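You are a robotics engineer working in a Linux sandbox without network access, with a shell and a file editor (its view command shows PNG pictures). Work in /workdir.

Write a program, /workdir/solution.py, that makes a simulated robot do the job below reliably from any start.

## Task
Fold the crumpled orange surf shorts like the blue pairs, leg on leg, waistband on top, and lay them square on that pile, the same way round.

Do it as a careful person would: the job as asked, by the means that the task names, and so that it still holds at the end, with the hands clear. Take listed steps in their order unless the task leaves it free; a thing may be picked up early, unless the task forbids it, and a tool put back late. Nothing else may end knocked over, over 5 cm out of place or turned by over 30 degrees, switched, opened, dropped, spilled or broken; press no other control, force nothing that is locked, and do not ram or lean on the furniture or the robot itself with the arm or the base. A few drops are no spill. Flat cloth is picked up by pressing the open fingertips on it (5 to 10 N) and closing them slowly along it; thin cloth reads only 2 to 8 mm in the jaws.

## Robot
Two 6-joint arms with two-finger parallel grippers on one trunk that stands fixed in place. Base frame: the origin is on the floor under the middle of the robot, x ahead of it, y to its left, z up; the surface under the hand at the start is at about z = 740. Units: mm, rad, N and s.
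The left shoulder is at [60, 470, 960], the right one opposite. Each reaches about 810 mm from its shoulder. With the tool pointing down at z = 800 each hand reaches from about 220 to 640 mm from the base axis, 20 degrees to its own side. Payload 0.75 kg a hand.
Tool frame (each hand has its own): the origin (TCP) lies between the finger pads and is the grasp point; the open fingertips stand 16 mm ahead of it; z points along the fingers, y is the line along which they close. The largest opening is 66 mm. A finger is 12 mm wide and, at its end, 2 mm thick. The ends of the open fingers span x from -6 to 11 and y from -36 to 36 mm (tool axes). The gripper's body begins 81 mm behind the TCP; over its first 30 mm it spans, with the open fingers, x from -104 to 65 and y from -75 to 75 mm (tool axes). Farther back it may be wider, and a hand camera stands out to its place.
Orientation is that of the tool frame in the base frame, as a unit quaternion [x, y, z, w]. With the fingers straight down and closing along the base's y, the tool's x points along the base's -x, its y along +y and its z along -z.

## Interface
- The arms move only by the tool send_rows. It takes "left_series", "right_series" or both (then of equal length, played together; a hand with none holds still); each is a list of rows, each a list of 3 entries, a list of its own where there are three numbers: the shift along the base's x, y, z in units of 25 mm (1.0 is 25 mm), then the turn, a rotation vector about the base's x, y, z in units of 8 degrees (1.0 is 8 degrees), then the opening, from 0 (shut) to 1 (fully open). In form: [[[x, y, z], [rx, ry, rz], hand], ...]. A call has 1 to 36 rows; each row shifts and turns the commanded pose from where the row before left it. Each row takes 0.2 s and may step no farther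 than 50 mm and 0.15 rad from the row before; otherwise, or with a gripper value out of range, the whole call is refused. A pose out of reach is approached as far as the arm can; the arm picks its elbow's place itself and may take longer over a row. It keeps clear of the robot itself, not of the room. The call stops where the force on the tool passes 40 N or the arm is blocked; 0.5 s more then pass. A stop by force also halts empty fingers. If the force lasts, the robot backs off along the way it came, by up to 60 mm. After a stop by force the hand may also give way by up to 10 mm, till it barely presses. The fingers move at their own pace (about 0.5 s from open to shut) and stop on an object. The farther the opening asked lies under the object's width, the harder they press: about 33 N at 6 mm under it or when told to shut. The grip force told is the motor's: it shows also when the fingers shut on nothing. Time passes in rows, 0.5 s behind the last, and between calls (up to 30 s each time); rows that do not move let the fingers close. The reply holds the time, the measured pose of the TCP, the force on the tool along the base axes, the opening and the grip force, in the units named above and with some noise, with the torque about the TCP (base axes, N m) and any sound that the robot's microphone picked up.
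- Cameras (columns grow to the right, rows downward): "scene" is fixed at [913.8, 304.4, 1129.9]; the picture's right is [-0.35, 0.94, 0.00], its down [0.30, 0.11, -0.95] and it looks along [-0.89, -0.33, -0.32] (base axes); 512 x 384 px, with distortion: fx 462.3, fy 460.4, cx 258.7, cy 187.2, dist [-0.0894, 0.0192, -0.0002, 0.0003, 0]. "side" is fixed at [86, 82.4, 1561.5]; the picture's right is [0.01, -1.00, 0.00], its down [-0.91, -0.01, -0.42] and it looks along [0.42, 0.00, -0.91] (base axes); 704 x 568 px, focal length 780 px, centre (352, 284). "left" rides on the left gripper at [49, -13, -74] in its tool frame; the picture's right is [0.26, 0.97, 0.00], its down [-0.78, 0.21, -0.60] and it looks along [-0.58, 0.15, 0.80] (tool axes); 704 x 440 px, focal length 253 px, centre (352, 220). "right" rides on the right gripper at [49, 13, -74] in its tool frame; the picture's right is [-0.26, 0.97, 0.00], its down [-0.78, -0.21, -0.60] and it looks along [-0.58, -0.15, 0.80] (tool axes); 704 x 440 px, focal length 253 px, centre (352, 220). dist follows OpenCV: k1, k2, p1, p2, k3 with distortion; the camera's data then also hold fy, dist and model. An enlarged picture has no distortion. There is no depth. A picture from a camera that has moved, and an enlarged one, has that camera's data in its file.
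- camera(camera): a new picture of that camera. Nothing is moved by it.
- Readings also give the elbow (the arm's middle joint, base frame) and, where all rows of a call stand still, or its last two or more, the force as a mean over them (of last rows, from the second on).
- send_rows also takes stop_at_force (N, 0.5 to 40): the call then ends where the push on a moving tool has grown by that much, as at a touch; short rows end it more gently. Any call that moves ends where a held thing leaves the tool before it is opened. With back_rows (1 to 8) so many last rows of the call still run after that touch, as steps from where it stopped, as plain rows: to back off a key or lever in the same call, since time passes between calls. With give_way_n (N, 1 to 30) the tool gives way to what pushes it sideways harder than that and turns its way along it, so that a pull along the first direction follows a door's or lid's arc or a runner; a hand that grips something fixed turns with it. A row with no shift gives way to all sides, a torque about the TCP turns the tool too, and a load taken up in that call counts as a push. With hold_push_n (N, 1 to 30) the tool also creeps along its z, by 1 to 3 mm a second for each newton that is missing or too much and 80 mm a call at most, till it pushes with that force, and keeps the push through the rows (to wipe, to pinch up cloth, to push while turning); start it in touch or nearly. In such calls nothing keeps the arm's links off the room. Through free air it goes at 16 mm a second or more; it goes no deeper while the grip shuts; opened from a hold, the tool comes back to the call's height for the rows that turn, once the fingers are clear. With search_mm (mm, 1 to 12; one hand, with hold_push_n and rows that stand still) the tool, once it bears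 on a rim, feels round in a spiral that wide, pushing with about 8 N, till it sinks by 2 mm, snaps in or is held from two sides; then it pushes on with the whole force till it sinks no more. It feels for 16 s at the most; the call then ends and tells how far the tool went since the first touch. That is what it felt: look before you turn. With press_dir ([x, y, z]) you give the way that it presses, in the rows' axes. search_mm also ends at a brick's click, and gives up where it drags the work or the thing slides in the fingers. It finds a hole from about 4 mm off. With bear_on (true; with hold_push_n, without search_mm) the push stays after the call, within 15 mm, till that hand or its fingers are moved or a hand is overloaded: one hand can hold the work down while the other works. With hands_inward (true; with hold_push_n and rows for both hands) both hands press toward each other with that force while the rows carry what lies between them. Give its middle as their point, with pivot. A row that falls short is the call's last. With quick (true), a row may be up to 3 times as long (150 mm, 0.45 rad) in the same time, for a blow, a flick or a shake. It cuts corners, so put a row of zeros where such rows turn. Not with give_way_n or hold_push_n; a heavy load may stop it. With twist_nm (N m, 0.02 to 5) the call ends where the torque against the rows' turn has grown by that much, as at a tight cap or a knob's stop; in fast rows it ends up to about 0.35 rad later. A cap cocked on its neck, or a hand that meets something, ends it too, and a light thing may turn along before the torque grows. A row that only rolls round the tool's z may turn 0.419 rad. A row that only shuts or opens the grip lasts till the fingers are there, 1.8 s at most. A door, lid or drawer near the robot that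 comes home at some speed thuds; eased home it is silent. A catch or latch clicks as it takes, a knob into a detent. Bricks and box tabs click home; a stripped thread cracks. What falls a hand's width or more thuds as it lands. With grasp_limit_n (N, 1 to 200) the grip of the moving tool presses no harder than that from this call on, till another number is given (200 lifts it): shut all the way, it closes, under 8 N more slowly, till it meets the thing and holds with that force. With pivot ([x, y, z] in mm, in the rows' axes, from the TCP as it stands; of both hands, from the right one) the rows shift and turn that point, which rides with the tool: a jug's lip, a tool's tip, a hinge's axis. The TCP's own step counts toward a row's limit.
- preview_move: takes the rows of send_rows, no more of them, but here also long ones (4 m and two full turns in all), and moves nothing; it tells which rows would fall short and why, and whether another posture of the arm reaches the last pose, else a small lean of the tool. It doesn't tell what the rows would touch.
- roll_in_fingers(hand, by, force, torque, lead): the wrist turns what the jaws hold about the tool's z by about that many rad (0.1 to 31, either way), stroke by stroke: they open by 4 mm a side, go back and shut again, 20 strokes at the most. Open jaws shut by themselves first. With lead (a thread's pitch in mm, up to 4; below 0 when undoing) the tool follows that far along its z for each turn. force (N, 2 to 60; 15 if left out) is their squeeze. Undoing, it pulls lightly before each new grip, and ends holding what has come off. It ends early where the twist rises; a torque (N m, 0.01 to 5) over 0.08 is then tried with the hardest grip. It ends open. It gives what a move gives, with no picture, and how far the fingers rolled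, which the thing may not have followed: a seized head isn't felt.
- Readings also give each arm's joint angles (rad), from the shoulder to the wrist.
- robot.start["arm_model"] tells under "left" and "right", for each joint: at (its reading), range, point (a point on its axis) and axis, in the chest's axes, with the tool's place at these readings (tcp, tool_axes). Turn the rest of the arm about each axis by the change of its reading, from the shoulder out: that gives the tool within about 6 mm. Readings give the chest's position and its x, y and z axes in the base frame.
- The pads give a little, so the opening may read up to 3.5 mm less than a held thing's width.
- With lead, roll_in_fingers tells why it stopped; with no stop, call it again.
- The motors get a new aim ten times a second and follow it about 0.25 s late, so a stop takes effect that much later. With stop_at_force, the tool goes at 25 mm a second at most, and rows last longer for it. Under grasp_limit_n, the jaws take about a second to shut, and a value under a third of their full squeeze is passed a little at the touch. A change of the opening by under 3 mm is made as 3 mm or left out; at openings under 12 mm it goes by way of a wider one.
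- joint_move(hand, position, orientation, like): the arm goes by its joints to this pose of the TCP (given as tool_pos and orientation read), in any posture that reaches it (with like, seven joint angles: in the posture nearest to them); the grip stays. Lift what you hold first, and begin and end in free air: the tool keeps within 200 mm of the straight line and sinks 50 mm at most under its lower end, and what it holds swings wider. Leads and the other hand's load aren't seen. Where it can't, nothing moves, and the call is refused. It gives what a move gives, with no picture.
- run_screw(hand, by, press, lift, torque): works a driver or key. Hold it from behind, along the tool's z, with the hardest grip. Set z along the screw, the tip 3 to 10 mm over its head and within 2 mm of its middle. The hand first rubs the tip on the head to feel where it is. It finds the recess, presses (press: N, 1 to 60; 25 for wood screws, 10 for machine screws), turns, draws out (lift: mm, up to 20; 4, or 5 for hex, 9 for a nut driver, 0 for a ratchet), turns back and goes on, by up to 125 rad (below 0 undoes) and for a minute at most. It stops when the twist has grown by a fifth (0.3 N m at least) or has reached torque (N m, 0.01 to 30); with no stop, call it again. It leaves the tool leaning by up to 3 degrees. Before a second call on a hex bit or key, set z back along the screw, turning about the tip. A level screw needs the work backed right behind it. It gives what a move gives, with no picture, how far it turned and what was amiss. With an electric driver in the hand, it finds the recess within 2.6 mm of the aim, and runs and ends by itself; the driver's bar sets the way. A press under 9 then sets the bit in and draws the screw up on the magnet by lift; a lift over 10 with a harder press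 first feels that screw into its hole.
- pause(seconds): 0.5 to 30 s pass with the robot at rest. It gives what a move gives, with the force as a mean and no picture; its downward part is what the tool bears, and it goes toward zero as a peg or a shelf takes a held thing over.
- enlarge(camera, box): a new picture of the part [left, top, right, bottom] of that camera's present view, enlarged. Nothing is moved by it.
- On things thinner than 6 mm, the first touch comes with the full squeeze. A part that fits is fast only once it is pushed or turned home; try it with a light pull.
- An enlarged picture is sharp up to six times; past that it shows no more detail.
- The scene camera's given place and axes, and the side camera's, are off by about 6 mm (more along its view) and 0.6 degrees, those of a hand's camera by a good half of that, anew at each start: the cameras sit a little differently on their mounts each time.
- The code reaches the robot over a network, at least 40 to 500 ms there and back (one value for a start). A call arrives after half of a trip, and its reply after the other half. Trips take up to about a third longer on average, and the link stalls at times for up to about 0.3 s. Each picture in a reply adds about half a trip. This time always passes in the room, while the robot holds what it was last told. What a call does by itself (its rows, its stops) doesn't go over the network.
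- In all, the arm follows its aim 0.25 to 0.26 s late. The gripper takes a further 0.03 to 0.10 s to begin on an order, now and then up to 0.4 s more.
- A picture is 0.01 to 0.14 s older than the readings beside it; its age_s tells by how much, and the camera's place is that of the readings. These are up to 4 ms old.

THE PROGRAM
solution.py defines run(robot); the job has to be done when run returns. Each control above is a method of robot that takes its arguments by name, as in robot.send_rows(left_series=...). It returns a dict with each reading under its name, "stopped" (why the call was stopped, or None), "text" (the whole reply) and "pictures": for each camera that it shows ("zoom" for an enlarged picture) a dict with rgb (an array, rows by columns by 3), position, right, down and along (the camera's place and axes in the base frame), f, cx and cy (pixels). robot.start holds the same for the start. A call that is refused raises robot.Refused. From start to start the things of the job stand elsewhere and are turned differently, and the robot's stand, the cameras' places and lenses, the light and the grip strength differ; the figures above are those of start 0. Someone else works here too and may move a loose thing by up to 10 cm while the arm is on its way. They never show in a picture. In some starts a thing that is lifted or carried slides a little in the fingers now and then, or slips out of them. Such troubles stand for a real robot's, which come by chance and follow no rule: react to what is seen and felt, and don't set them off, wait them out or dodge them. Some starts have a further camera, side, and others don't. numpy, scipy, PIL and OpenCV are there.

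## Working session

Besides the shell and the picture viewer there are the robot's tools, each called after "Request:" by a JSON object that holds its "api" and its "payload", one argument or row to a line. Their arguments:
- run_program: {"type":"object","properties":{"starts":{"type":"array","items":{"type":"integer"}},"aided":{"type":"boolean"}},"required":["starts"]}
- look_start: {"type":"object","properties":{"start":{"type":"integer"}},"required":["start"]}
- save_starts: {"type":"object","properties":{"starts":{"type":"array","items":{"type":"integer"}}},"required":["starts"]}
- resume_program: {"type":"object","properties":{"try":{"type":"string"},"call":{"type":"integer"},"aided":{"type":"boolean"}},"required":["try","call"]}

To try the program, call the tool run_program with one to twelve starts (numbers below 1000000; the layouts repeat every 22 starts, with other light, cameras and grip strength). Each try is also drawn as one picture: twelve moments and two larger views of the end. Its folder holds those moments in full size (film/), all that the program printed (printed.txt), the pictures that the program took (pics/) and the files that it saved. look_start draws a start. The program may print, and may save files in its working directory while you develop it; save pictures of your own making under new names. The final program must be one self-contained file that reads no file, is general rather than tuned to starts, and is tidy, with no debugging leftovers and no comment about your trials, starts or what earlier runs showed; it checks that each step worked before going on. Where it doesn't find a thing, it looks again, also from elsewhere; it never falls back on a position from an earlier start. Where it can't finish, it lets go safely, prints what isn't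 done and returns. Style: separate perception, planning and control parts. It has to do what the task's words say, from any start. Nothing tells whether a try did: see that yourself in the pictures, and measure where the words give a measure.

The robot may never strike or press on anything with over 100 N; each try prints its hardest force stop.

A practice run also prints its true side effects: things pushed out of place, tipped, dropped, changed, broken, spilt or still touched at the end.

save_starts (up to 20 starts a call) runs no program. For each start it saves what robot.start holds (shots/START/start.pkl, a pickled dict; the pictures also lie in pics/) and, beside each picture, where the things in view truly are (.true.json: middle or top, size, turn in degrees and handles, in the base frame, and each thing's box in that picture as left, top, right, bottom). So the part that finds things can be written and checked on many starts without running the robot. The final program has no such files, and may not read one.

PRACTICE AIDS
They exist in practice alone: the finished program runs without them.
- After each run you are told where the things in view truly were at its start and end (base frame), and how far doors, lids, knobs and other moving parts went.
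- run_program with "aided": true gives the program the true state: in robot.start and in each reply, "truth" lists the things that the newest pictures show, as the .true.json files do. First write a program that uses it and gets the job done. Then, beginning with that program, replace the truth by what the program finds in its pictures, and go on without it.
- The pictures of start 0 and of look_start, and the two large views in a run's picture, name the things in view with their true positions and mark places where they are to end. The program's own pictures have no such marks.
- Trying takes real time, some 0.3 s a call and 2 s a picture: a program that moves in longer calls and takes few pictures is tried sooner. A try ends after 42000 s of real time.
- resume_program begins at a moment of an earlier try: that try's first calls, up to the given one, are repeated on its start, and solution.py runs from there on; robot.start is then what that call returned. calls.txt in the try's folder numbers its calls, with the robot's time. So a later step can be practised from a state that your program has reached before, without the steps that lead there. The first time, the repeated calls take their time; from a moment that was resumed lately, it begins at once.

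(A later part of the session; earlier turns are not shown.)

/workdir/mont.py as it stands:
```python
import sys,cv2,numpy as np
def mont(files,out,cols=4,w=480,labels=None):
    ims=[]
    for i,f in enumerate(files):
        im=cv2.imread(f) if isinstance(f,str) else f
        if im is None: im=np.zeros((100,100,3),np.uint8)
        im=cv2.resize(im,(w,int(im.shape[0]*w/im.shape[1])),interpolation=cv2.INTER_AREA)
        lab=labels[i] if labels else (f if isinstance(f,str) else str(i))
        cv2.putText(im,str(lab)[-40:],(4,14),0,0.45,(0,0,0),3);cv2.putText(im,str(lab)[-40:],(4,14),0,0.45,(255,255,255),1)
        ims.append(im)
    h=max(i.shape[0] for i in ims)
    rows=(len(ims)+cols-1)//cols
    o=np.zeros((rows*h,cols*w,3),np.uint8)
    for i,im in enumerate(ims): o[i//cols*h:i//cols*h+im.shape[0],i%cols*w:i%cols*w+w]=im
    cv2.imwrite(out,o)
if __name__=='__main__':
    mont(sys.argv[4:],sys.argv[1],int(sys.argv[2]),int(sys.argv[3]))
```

View /workdir/tmp/m1.png

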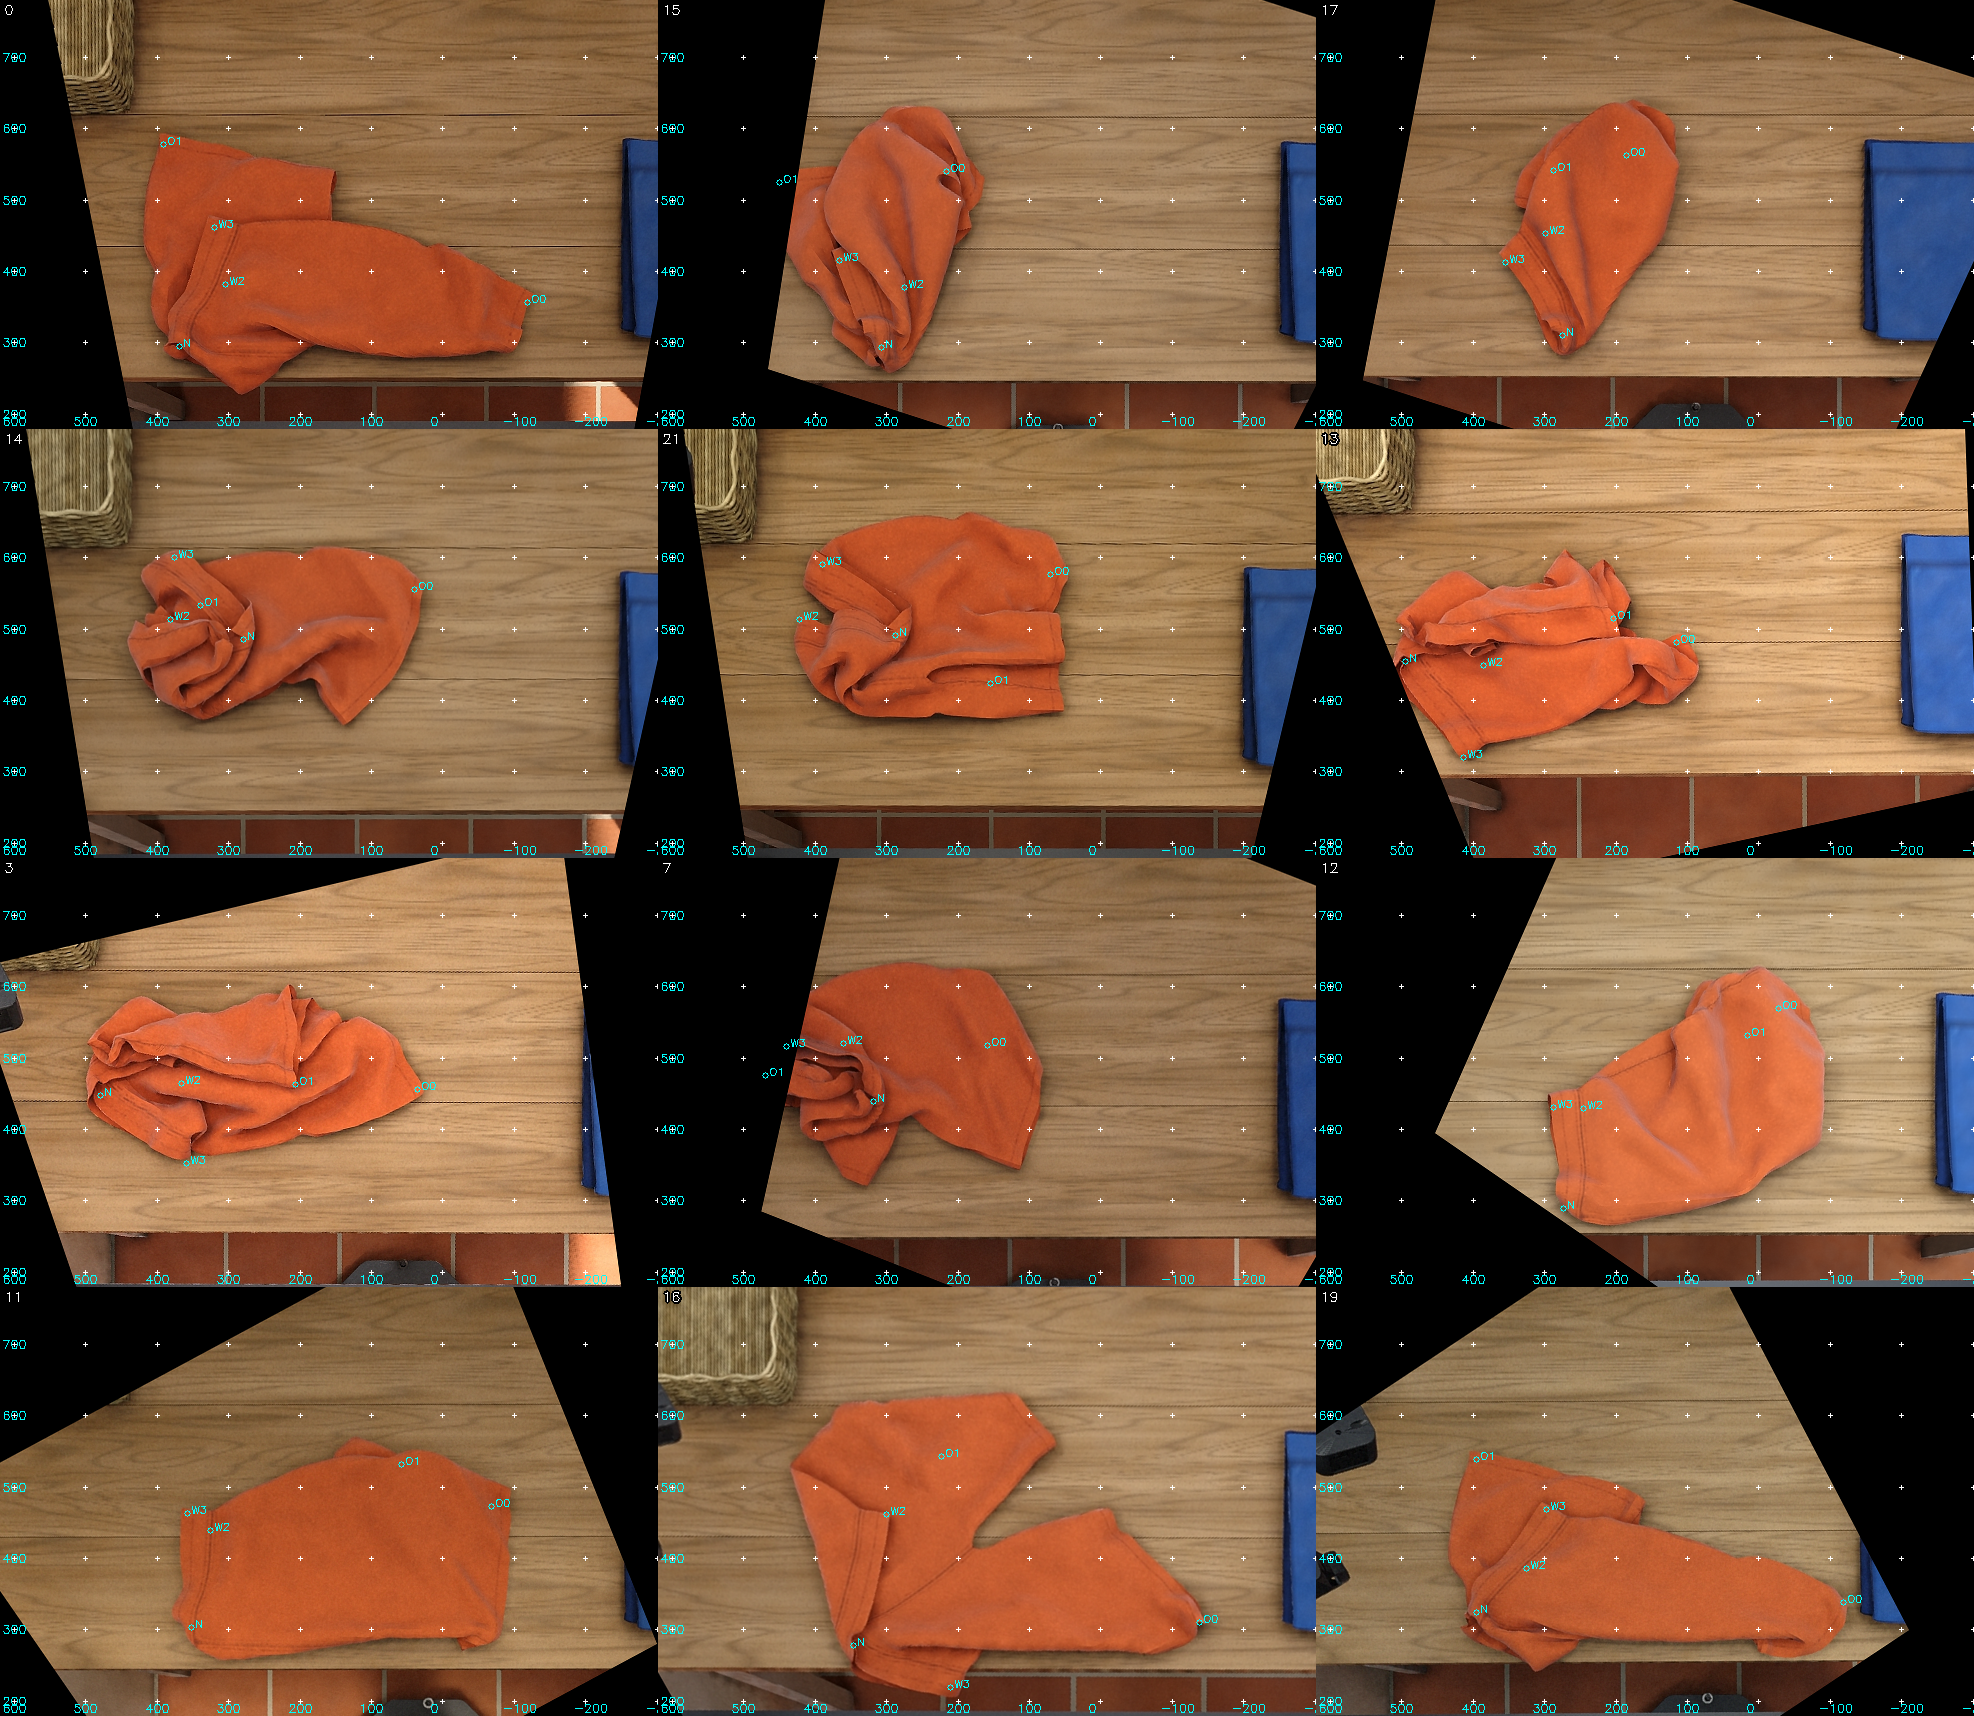

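```bash
cd /workdir; ls runs/007_start11/pics runs/007_start16/pics | grep png | tr '\n' ' '; python3 mont.py tmp/m1.png 4 480 $(ls runs/007_start11/pics/*.png | grep -v 000_ | head -6)  $(ls runs/007_start16/pics/*.png | grep -v 000_ | head -6)
```

```text
000_left.png 000_right.png 000_scene.png 000_side.png 003_left.png 004_right.png 009_side.png 010_scene.png 014_side.png 015_scene.png 016_left.png 017_right.png 000_left.png 000_right.png 000_scene.png 000_side.png 006_side.png 007_scene.png 009_right.png 014_side.png 015_scene.png 019_side.png 020_scene.png 021_left.png 022_right.png 
```

View /workdir/tmp/m1.png

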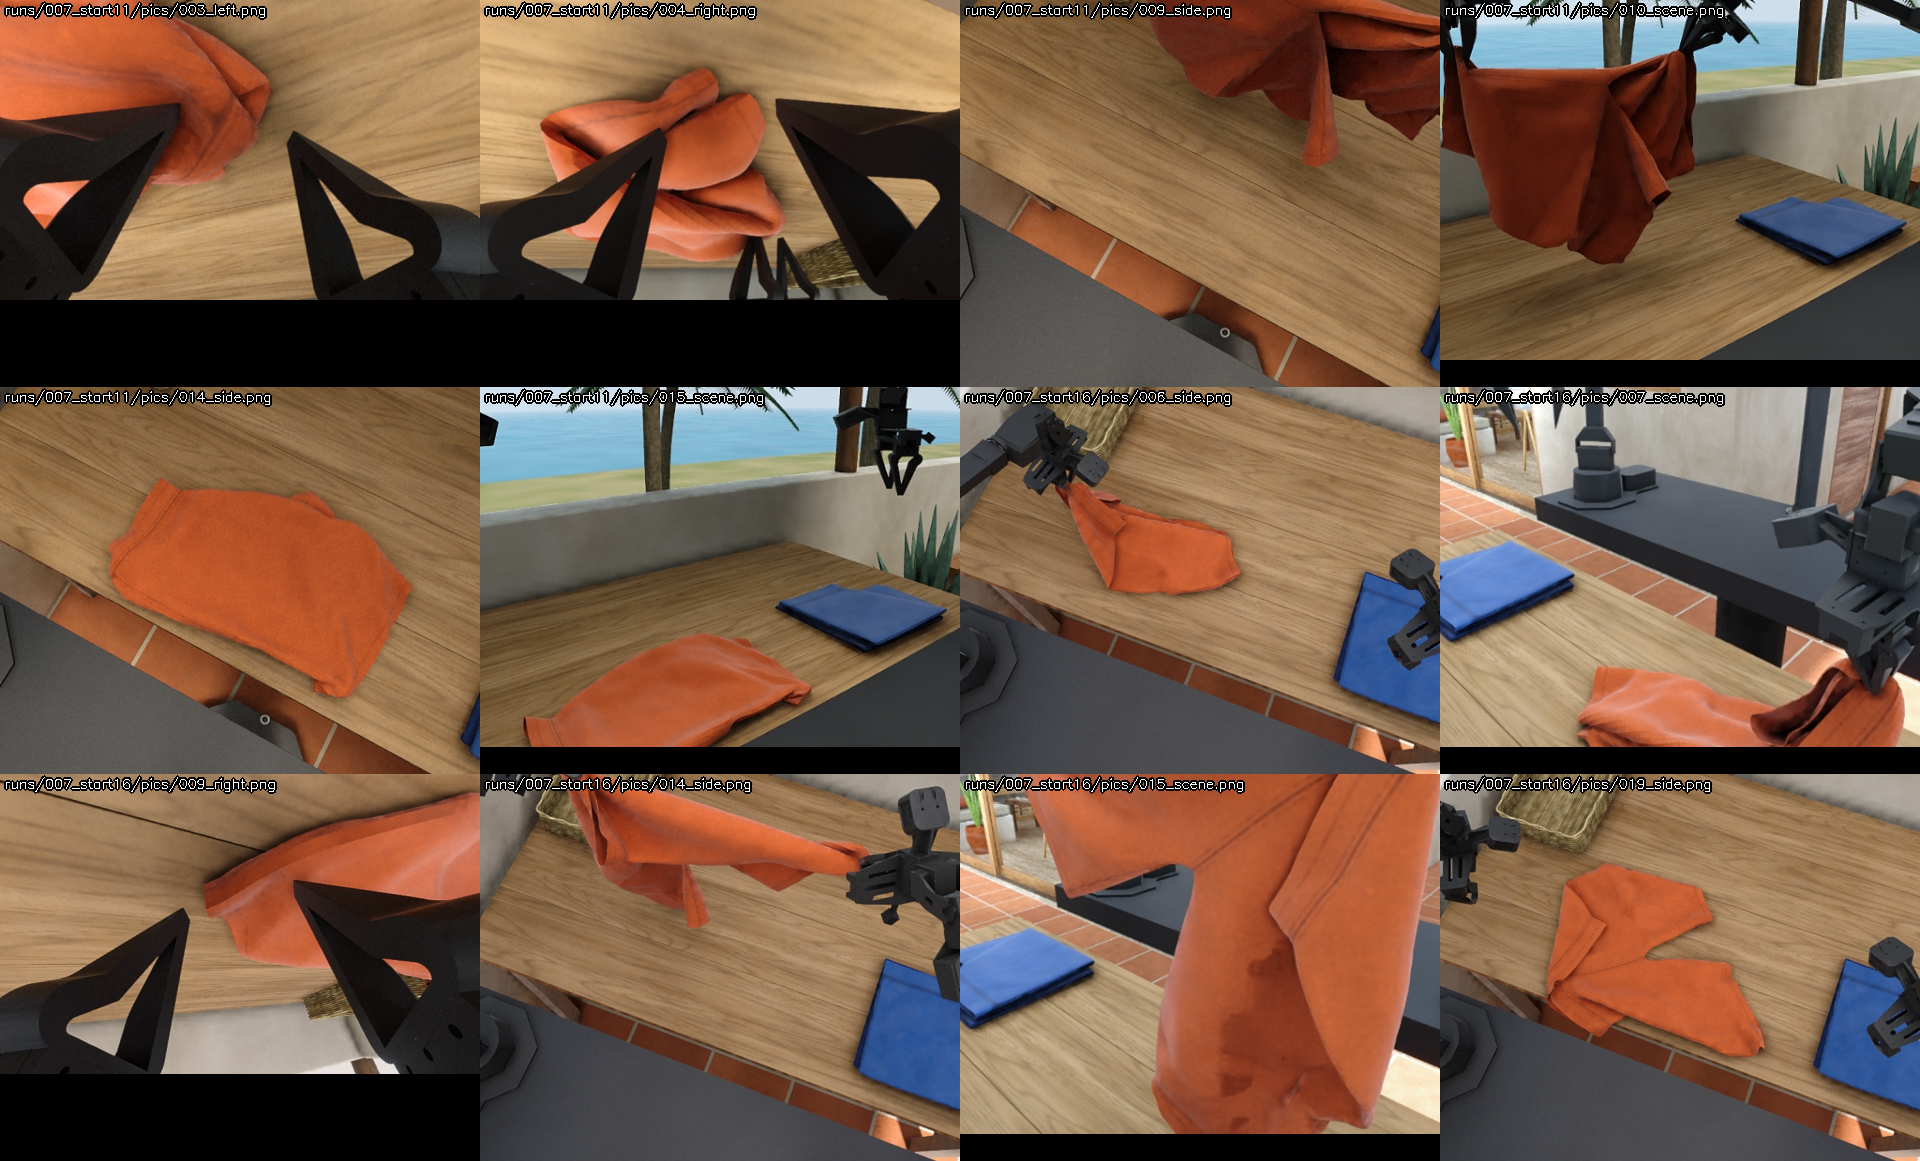

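```bash
cd /workdir && ls && cat exp/lib1.py && cat mk.py
```

```text
dry.py
exp
lastside.py
mk.py
mont.py
pics
runs
shots
solution.py
start0
tmp
tools.py
import numpy as np, cv2, time, json, re
from scipy.spatial.transform import Rotation as Rot
np.set_printoptions(suppress=True,precision=1,linewidth=200)
DOWN=np.diag([-1.,1,-1])
SH={'left':np.array([60,470,960.]),'right':np.array([60,-470,960.])}
L,Rr='left','right'
def rz(d): return Rot.from_euler('z',d,degrees=True).as_matrix()
def hd(d): return np.array([np.cos(np.radians(d)),np.sin(np.radians(d)),0])
def ang(v): return float(np.degrees(np.arctan2(v[1],v[0])))
def P(xy,z): return np.array([xy[0],xy[1],z],float)
def tilt(lean,ldir): return Rot.from_rotvec(hd(ldir-90)*np.radians(lean)).as_matrix()
def ori(yaw=0,lean=0,ldir=None): return tilt(lean,yaw if ldir is None else ldir)@rz(yaw)@DOWN
def wrist(h,p,R): return np.linalg.norm(np.asarray(p)-199.7*R[:,2]-SH[h])
def auto(h,p,yaw,lean=0,reach=580):
    d=ang(np.asarray(p)-SH[h])
    while wrist(h,p,ori(yaw,lean,d))>reach and lean<100: lean+=1
    return (np.asarray(p,float),ori(yaw,lean,d))
def flat(h,p,yaw,reach=585):
    """closing axis stays level"""
    s=1 if hd(yaw)@(np.asarray(p)-SH[h])>0 else -1
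    for lean in range(0,56):
        if wrist(h,p,ori(yaw,s*lean))<=reach: break
    return (np.asarray(p,float),ori(yaw,s*lean))
def joints(h,p,R):
    w=np.asarray(p)-199.7*R[:,2]-SH[h]; psi=np.arctan2(w[1],w[0]); r=np.hypot(w[0],w[1]); d=min(np.linalg.norm(w),605.8)
    el=np.arctan2(w[2],r)-np.arccos((d*d+300**2-305.9**2)/(2*d*300))
    f=np.array([np.cos(psi)*np.cos(el),np.sin(psi)*np.cos(el),np.sin(el)]); y=np.array([-np.sin(psi),np.cos(psi),0]); u=np.cross(f,y)
    z=R[:,2]; q5=np.arccos(np.clip(f@z,-1,1)); q4=np.arctan2(z@y,-z@u); a=np.cos(q4)*y+np.sin(q4)*u
    q6=np.arctan2(-np.cross(a,R[:,1])@z,a@R[:,1])
    return np.linalg.norm(w),np.degrees([q4,q5,q6])
class Bot:
    def __init__(s,robot):
        s.r=robot; s.last=robot.start; s.cmd={}; s.g={}; s.f=open('log.jsonl','w'); s.tr=None
        for h in SH:
            s.cmd[h]=s.meas(h); s.g[h]=1.0 if s.last[h+'_opening']>30 else 0.0
        s.log('start',s.last)
    def log(s,tag,r):
        t=[x for x in r.get('truth',[]) if x['name'].startswith('orange')]
        if t: s.tr=t[0]
        d={k:v for k,v in r.items() if k not in('pictures','text','arm_model')}; d['tag']=tag; d['wall']=time.time()
        d['aim']={h:[s.cmd[h][0].tolist(),Rot.from_matrix(s.cmd[h][1]).as_quat().tolist(),s.g[h]] for h in SH}
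        s.f.write(json.dumps(d,default=lambda o:o.tolist())+'\n'); s.f.flush()
    def meas(s,h): return np.array(s.last[h+'_tool_pos'],float),Rot.from_quat(s.last[h+'_orientation']).as_matrix()
    def cam(s,*cs):
        for c in cs:
            if c in s.r.start['pictures'] or c!='side' or True:
                r=s.r.camera(camera=c); s.log('cam '+c,r)
        return r['pictures'][c]
    def plan(s,segs):
        hands=sorted({h for _,T in segs for h in T}); cur={h:(s.cmd[h][0],s.cmd[h][1],s.g[h]) for h in hands}; out=[]
        for k,(n,T) in enumerate(segs):
            D={}
            for h in hands:
                t=tuple(T.get(h,()))+(None,)*3
                p=cur[h][0] if t[0] is None else np.array(t[0],float); R=cur[h][1] if t[1] is None else t[1]; g=cur[h][2] if t[2] is None else t[2]
                dp=p-cur[h][0]; dr=Rot.from_matrix(R@cur[h][1].T).as_rotvec()
                n=max(n,int(np.ceil(np.linalg.norm(dp)/48)),int(np.ceil(np.linalg.norm(dr)/0.145))); D[h]=(dp,dr,g-cur[h][2])
            for i in range(1,n+1):
                out.append((k,{h:(cur[h][0]+d[0]*i/n,Rot.from_rotvec(d[1]*i/n).as_matrix()@cur[h][1],float(np.clip(cur[h][2]+d[2]*i/n,0,1))) for h,d in D.items()}))
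            cur=out[-1][1]
        return out
    def path(s,segs,tag='',tries=2,**kw):
        steps=s.plan(segs); hands=list(steps[0][1])
        for h in hands:
            J=[joints(h,*st[h][:2]) for _,st in steps]; q=np.array([j[1] for j in J]); w=max(j[0] for j in J)
            if w>598 or q[:,1].min()<12 or q[:,1].max()>120 or np.abs(q[:,2]).max()>168: print('  PLAN',tag,h,'reach %.0f'%w,'q4',q[:,0].min().round(),q[:,0].max().round(),'q5',q[:,1].min().round(),q[:,1].max().round(),'q6',q[:,2].min().round(),q[:,2].max().round())
        for k in range(0,len(steps),36):
            rows={h:[] for h in hands}
            for _,st in steps[k:k+36]:
                for h in hands:
                    rows[h].append([((st[h][0]-s.cmd[h][0])/25).tolist(),(np.degrees(Rot.from_matrix(st[h][1]@s.cmd[h][1].T).as_rotvec())/8).tolist(),st[h][2]])
                    s.cmd[h]=st[h][:2]; s.g[h]=st[h][2]
            t0=s.last['time']
            s.last=s.r.send_rows(**{h+'_series':v for h,v in rows.items()},**kw); s.log(tag,s.last)
            odd=[f'{a}: {b}' for a,b in s.last.items() if a.startswith('stopped in') or 'out of reach' in a]
            print(f"{tag} t={s.last['time']} n={len(rows[hands[0]])} dt={s.last['time']-t0:.1f} op={s.last['left_opening']:.1f},{s.last['right_opening']:.1f}",*[o[:130] for o in odd])
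            if odd or s.last['stopped']:
                for h in hands: s.cmd[h]=s.meas(h)
                m=re.search(r'row (\d+)',' '.join(odd)+str(s.last['stopped'])); i=min(k+int(m.group(1))-1,len(steps)-1) if m else k
                for h in hands: s.g[h]=steps[i][1][h][2]
                j=steps[i][0]; benign='left the tool' in str(s.last['stopped'])
                if not benign: j+=1
                if tries and j<len(segs) and (benign or not s.last['stopped']): return s.path(segs[j:],tag+'+',tries-1,**kw)
                return False
        return True
    def pinch(s,T,tag='pinch',z=748,above=860,shut=4,op=1,look=False):
        """T: hand -> (xy, yaw[, z])"""
        Z={h:(t[2] if len(t)>2 else z) for h,t in T.items()}
        O={h:flat(h,P(t[0],Z[h]+60),t[1])[1] for h,t in T.items()}
        Z={h:Z[h]-16*(1+O[h][2,2]) for h in T}
        at=lambda dz,g=None:{h:(P(t[0],Z[h]+dz)-P(O[h][:,2],0)*16,O[h],g) for h,t in T.items()}
        up={h:(P(t[0],Z[h]+40)-O[h][:,2]*(above-Z[h]-40)/-O[h][2,2],O[h],op) for h,t in T.items()}
        a=[(1,up),(2,at(40))]
        if look: s.path(a,tag+'0'); s.cam(*T); a=[]
        s.path(a+[(2,at(12)),(2,at(0))]+[(1,at(2*(i%2==0),op*(1-(i+1)/shut))) for i in range(shut)]+[(1,at(2*(shut%2==0))),(1,at(6))],tag)
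    def release(s,hands,tag='rel',then=None,op=.5):
        up=lambda dz,g:{h:(s.cmd[h][0]+[0,0,dz]-s.cmd[h][1][:,2]*dz*.5,None,g) for h in hands}
        s.path([(1,up(2,op)),(2,up(8,op)),(2,up(60,op))]+([(1,then)] if then else []),tag)
PARK={L:auto(L,[330,450,1080],-60,0)+(1,),Rr:auto(Rr,[330,-300,1080],50,0)+(1,)}
def heap_frame(t):
    a=np.array(t['own_corners'])[:,:2].tolist()+[t['neck'][:2]]
    b=[[492,92],[467,214],[479,158],[531,136],[446,265]]
    a=np.array(a)@[1,1j]; b=np.array(b)@[1,1j]
    r=((a-a.mean())*np.conj(b-b.mean())).sum(); r/=abs(r)
    def f(x,y):
        z=(x+1j*y-b.mean())*r+a.mean(); return np.array([z.real,z.imag])
    return f,np.degrees(np.angle(r))
"""mk.py lib exp starts... : concatenates and adds the start -> variant table"""
import sys,pickle
src=''.join(open(f).read()+'\n' for f in sys.argv[1].split(','))
keys=[pickle.load(open(f'shots/{i}/start.pkl','rb')) for i in sys.argv[2:]]
src+=f"KEYS={[k['left_tool_pos']+k['right_tool_pos'] for k in keys]}\ndef variant(robot): return int(np.argmin(np.linalg.norm(np.array(KEYS)-(robot.start['left_tool_pos']+robot.start['right_tool_pos']),axis=1)))\n"
open('solution.py','w').write(src)
```

```bash
cd /workdir && cat exp/e3.py && cat dry.py && cat lastside.py && cat tools.py && cat mont.py
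```

```text
def neck(b,f,a,shut=4,yaw=0):
    n=f(440,248); b.path([(1,{L:flat(L,P(n,900),a-12+yaw),Rr:PARK[Rr]})],'go')
    b.pinch({L:(n,a-12+yaw,750)},shut=shut); return n
def end(b,hands):
    b.release(hands,then=PARK); b.cam('side','scene',L,Rr)
def laytwo(b,d,yl,yr,y0=130,x0=560,top=1080,x1=300,dz=0):
    S=[]
    for n,x,z in ((1,x0-40,top+90),(2,x0,top-20),(7,x1+70,850),(4,x1,772)):
        k=dz*(z-772)/(top-772); e=np.sqrt(d*d-k*k)
        S.append((n,{L:auto(L,[x,y0+e/2,z+k/2],yl),Rr:auto(Rr,[x,y0-e/2,z-k/2],yr)}))
    b.path(S[:1],'level'); b.cam('side','scene'); b.path(S[1:],'lay')
def ridge(b,f,a,dist,shut):
    n=neck(b,f,a,shut)
    b.path([(3,{L:(P(n,860),)}),(1,{L:auto(L,[520,150,1300],-40,70),Rr:auto(Rr,[330,-180,1020],55,50)}),(3,{})],'hang')
    b.cam('side','scene',Rr)
    N=np.array(b.tr['neck']); C=np.array(b.tr['corners']); c=C[np.argmax((C-N)@hd(-128)-.15*(C[:,2]))]
    u=(c-N)/np.linalg.norm(c-N); h=ang(-u)
    if not (10<h<90 and .2<np.hypot(*u[:2])<.5): h=50; u=-hd(h)*.34+[0,0,-.94]
    print('ridge',c,h,u)
    t=N+u*dist+hd(h)*22; t[2]=max(t[2],860); R=ori(h,50)
    b.path([(1,{Rr:(t-hd(h)*90,R)}),(2,{Rr:(t-hd(h)*45,R)})],'near'); b.cam(Rr)
    b.path([(3,{Rr:(t,R)}),(2,{Rr:(t+[0,0,2],R,0)}),(2,{Rr:(t,R,0)})],'take'); b.cam(Rr)
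    d=np.linalg.norm(b.meas(L)[0]-b.meas(Rr)[0])
    m=(b.cmd[L][0]+b.cmd[Rr][0])/2; v=hd(70)*.75+[0,0,.66]
    b.path([(1,{L:auto(L,[500,150,1170]+v*d/2,-40,40),Rr:auto(Rr,[500,150,1170]-v*d/2,70,40)})],'mid')
    laytwo(b,d,-10,85)
    end(b,[L,Rr])
def layone(b,f,a,yaw,back,fast=False,shut=4,shake=False):
    n=neck(b,f,a,shut)
    b.path([(3,{L:(P(n,860),)}),(1,{L:auto(L,[480,50,1290],yaw,65)})],'hang')
    if shake:
        b.last=b.r.send_rows(left_series=[[[0,0,-3],[0,0,0],0],[[0,0,3],[0,0,0],0]]*3,quick=True); b.log('shake',b.last); b.cam('scene')
    if not back:
        b.path([(10,{L:auto(L,[480,300,930],yaw,20)}),(5,{L:auto(L,[480,460,780],yaw)})],'lay')
    else:
        b.path([(8,{L:auto(L,[480,300,1010],yaw,20)}),(4,{L:auto(L,[480,440,back],yaw)})],'lay'); b.cam('side','scene')
        b.path([(3,{L:auto(L,[480,410,back-60],yaw)}),(5,{L:auto(L,[480,280,790],yaw)})],'back')
    end(b,[L])
def lowdrag(b,f,a):
    n=neck(b,f,a,2)
    b.path([(2,{L:(P(n,790),)}),(10,{L:auto(L,[450,n[1]+330,790],0)})],'drag'); b.cam('side','scene')
    b.path([(4,{L:auto(L,[450,n[1]+300,930],0)}),(3,{L:auto(L,[450,n[1]+280,870],0)}),(5,{L:auto(L,[450,n[1]+170,790],0)})],'back')
    end(b,[L])
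def heap2(b,f,a,pt,yaw,z,d,y0=130):
    n=f(440,248); c=f(*pt)
    b.path([(1,{L:flat(L,P(n,900),a-12),Rr:flat(Rr,P(c,900),a+yaw)})],'go')
    b.pinch({L:(n,a-12,750),Rr:(c,a+yaw,z)},look=True)
    b.path([(4,{L:auto(L,P(n,860),a-12),Rr:auto(Rr,P(c,860),a+yaw)})],'up')
    laytwo(b,d,-10,85,y0=y0)
    end(b,[L,Rr])
def diag(b,f,a,sign):
    n=neck(b,f,a,3)
    yaw=-100 if sign>0 else 0
    b.path([(3,{L:(P(n,860),)}),(1,{L:auto(L,[450,30,1280],yaw,65)}),(6,{L:auto(L,[450,230,1070],yaw,25)}),(4,{L:auto(L,[450,400,950],yaw)})],'lay'); b.cam('side','scene')
    O=np.array(b.tr['own_corners'][:2]); o=O[np.argmin(O[:,1])]; N=np.array(b.tr['neck']); u=hd(ang(N-o))
    b.pinch({Rr:((o+u*22)[:2],ang(u)-60,746)},look=True)
    b.path([(4,{Rr:auto(Rr,P(o,860),30)})],'up')
    d=505; yl=yaw; 
    S=[(1,{L:auto(L,[480,130+d/2,1250],yl,30),Rr:auto(Rr,[480,130-d/2,1250],30,30)}),(2,{})]
    b.path(S,'level'); b.cam('side','scene')
    two=lambda x,z:{L:auto(L,[x,130+d/2,z],yl),Rr:auto(Rr,[x,130-d/2,z],30)}
    b.path([(3,two(600,1140)),(6,two(430,920)),(4,two(320,775))],'lay')
    end(b,[L,Rr])
def run(robot):
    b=Bot(robot); f,a=heap_frame(b.tr); k=variant(robot); print('variant',k)
    [lambda:ridge(b,f,a,405,4),lambda:ridge(b,f,a,340,2),lambda:ridge(b,f,a,240,3),
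     lambda:layone(b,f,a,0,930),lambda:layone(b,f,a,-10,900,shut=1),lambda:layone(b,f,a,-150,0),lambda:layone(b,f,a,-150,0,shake=True),
     lambda:lowdrag(b,f,a),lambda:heap2(b,f,a,(396,75),85,795,200),lambda:heap2(b,f,a,(312,88),45,748,400),
     lambda:diag(b,f,a,1),lambda:diag(b,f,a,-1)][k]()
"""dry run of solution.py against a kinematic stub: checks reach and row limits"""
import sys,pickle,json,numpy as np,os,importlib.util
from scipy.spatial.transform import Rotation as Rot
class Stub:
    class Refused(Exception): pass
    def __init__(s,i):
        s.start=pickle.load(open(f'/workdir/shots/{i}/start.pkl','rb')); s.start['truth']=json.load(open(f'/workdir/shots/{i}/pics/000_side.true.json'))['things']; s.s=dict(s.start); s.s.pop('arm_model')
    def send_rows(s,**k):
        s.s=dict(s.s); n=0
        for h in('left','right'):
            for r in k.get(h+'_series',[]):
                m=3 if k.get('quick') else 1
                assert np.linalg.norm(r[0])*25<=50*m and np.radians(np.linalg.norm(r[1])*8)<=.15*m and 0<=r[2]<=1
                s.s[h+'_tool_pos']=(np.array(s.s[h+'_tool_pos'])+np.array(r[0])*25).tolist()
                s.s[h+'_orientation']=(Rot.from_rotvec(np.radians(r[1])*8)*Rot.from_quat(s.s[h+'_orientation'])).as_quat().tolist()
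                s.s[h+'_opening']=max(5,r[2]*66)
                if s.s[h+'_tool_pos'][2]<735: print('  LOW',h,s.s[h+'_tool_pos'])
            n=max(n,len(k.get(h+'_series',[])))
        s.s['time']=round(s.s['time']+n*.2+.7,1); return s.s
    def camera(s,camera): s.s['time']+=.3; return s.s
    def enlarge(s,camera,box): return dict(s.s,pictures={'zoom':s.s['pictures'][camera]})
sp=importlib.util.spec_from_file_location('sol','/workdir/solution.py'); m=importlib.util.module_from_spec(sp); sp.loader.exec_module(m)
os.chdir('/workdir/tmp')
for i in sys.argv[1:]:
    print('== start',i); m.run(Stub(int(i)))
import sys
from tools import *
run=sys.argv[1]; ims=[];labs=[]
for s in sys.argv[2:]:
    R=f'runs/{run}_start{s}'; f=sorted(glob.glob(R+'/pics/*side.png'))[-1]
    x,y,sc=(180,780),(-300,620),1.4
    im=rect(load(f),748,x,y,sc)
    try:
        t=[t for l in open(R+'/log.jsonl') for t in json.loads(l).get('truth',[]) if t['name'].startswith('orange')][-1]
        for nm,p in zip(['O0','O1','W2','W3','N'],t['own_corners']+[t['neck']]):
            u=(int((y[1]-p[1])/sc),int((x[1]-p[0])/sc)); cv2.circle(im,u,3,(255,255,0),1); cv2.putText(im,nm,(u[0]+4,u[1]),0,.35,(255,255,0),1)
    except Exception as e: pass
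    ims.append(im); labs.append(s)
mont(ims,'tmp/m1.png',3,ims[0].shape[1],labs)
import numpy as np, cv2, json, glob, pickle
from mont import mont
np.set_printoptions(suppress=True,precision=1,linewidth=200)
def load(f):
    p=json.load(open(f[:-4]+'.json'))
    p={k:(np.array(v,float) if isinstance(v,list) else v) for k,v in p.items()}
    p['rgb']=cv2.imread(f)[:,:,::-1].copy(); return p
def proj(p,P):
    d=np.asarray(P,float)-p['position']; z=d@p['along']; z=np.where(z>1,z,np.nan); x=d@p['right']/z; y=d@p['down']/z
    if 'dist' in p:
        k=p['dist']; r=x*x+y*y; s=1+k[0]*r+k[1]*r*r; x,y=x*s,y*s
    return np.stack([p['cx']+p['f']*x,p['cy']+p.get('fy',p['f'])*y],-1)
def rect(p,z=742,x=(150,950),y=(-750,750),s=1.0,grid=True):
    X,Y=np.meshgrid(np.arange(x[1],x[0],-s),np.arange(y[1],y[0],-s),indexing='ij')
    uv=np.nan_to_num(proj(p,np.stack([X,Y,np.full_like(X,z)],-1)),nan=-10).astype(np.float32)
    im=cv2.remap(p['rgb'],uv[...,0]-.5,uv[...,1]-.5,cv2.INTER_CUBIC)[:,:,::-1].copy()
    if grid: im=drawgrid(im,x,y,s)
    return im
def drawgrid(im,x,y,s):
    for gx in range(int(np.ceil(x[0]/100))*100,x[1],100):
        for gy in range(int(np.ceil(y[0]/100))*100,y[1],100):
            cv2.drawMarker(im,(int((y[1]-gy)/s),int((x[1]-gx)/s)),(255,255,255),cv2.MARKER_CROSS,5)
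        cv2.putText(im,str(gx),(2,int((x[1]-gx)/s)+4),0,.4,(255,255,0),1)
    for gy in range(int(np.ceil(y[0]/100))*100,y[1],100): cv2.putText(im,str(gy),(int((y[1]-gy)/s)-12,im.shape[0]-4),0,.4,(255,255,0),1)
    return im
def ray(p,u,v):
    d=p['along']+p['right']*(u-p['cx'])/p['f']+p['down']*(v-p['cy'])/p.get('fy',p['f']); return d/np.linalg.norm(d)
def tri(*obs):
    A=np.zeros((3,3));b=np.zeros(3)
    for p,u,v in obs:
        d=ray(p,u,v); M=np.eye(3)-np.outer(d,d); A+=M; b+=M@p['position']
    x=np.linalg.solve(A,b); return x,[round(float(np.linalg.norm(np.cross(x-p['position'],ray(p,u,v)))),1) for p,u,v in obs]
import sys,cv2,numpy as np
def mont(files,out,cols=4,w=480,labels=None):
    ims=[]
    for i,f in enumerate(files):
        im=cv2.imread(f) if isinstance(f,str) else f
        if im is None: im=np.zeros((100,100,3),np.uint8)
        im=cv2.resize(im,(w,int(im.shape[0]*w/im.shape[1])),interpolation=cv2.INTER_AREA)
        lab=labels[i] if labels else (f if isinstance(f,str) else str(i))
        cv2.putText(im,str(lab)[-40:],(4,14),0,0.45,(0,0,0),3);cv2.putText(im,str(lab)[-40:],(4,14),0,0.45,(255,255,255),1)
        ims.append(im)
    h=max(i.shape[0] for i in ims)
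    rows=(len(ims)+cols-1)//cols
    o=np.zeros((rows*h,cols*w,3),np.uint8)
    for i,im in enumerate(ims): o[i//cols*h:i//cols*h+im.shape[0],i%cols*w:i%cols*w+w]=im
    cv2.imwrite(out,o)
if __name__=='__main__':
    mont(sys.argv[4:],sys.argv[1],int(sys.argv[2]),int(sys.argv[3]))
```

View /workdir/start0/pics/000_side.png

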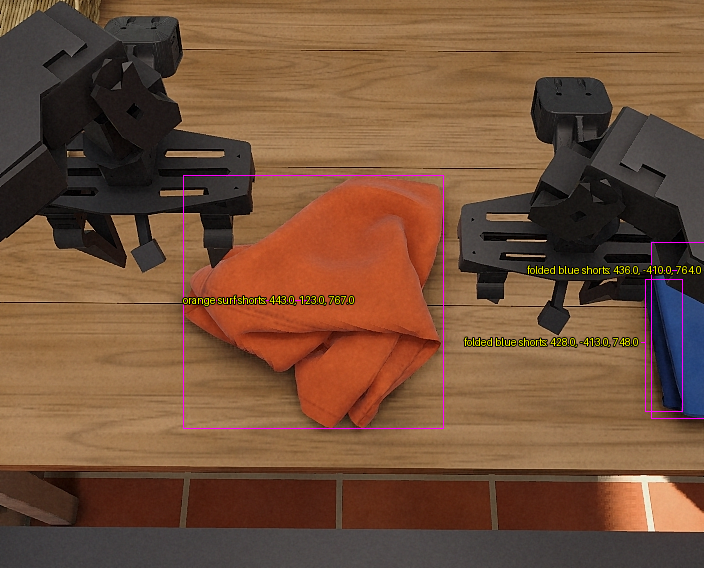

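```bash
cd /workdir && ls runs | tail -30; ls runs/007_start11 runs/007_start11/pics runs/007_start11/film; cat shots/0/pics/000_side.true.json
```

```text
002_start1
004_start0
005_start0
006_start0
006_start16
006_start21
006_start7
007_start0
007_start11
007_start12
007_start13
007_start14
007_start15
007_start16
007_start17
007_start19
007_start21
007_start3
007_start7
runs/007_start11:
calls.txt
film
film.png
log.jsonl
pics
printed.txt
solution.py

runs/007_start11/film:
00_0s.png
01_0s.png
02_6s.png
03_6s.png
04_10s.png
05_10s.png
06_17s.png
07_17s.png
08_17s.png
09_17s.png
10_17s.png
11_17s.png

runs/007_start11/pics:
000_left.json
000_left.png
000_right.json
000_right.png
000_scene.json
000_scene.png
000_side.json
000_side.png
003_left.json
003_left.png
004_right.json
004_right.png
009_side.json
009_side.png
010_scene.json
010_scene.png
014_side.json
014_side.png
015_scene.json
015_scene.png
016_left.json
016_left.png
017_right.json
017_right.png
{"time_s": 0.0, "things": [{"name": "orange surf shorts", "centre": [443.0, 123.0, 767.0], "corners": [[292.0, 80.0, 754.0], [572.0, -22.0, 745.0], [604.0, 78.0, 742.0], [423.0, 272.0, 760.0]], "top_z": 825.0, "own_corners": [[492.0, 92.0, 741.0], [467.0, 214.0, 741.0], [479.0, 158.0, 753.0], [531.0, 136.0, 741.0]], "lies_open": 0.24, "neck": [446.0, 265.0, 773.0], "box": [183, 175, 443, 428]}, {"name": "folded blue shorts", "centre": [436.0, -410.0, 764.0], "size": [317.0, 278.0, 16.0], "yaw": -89.0, "tilt": 0, "foot_top_z": [756.0, 772.0], "box": [651, 242, 704, 418]}, {"name": "folded blue shorts", "centre": [428.0, -413.0, 748.0], "size": [317.0, 278.0, 16.0], "yaw": -91.0, "tilt": 0, "foot_top_z": [737.0, 758.0], "box": [645, 279, 682, 411]}]}
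```

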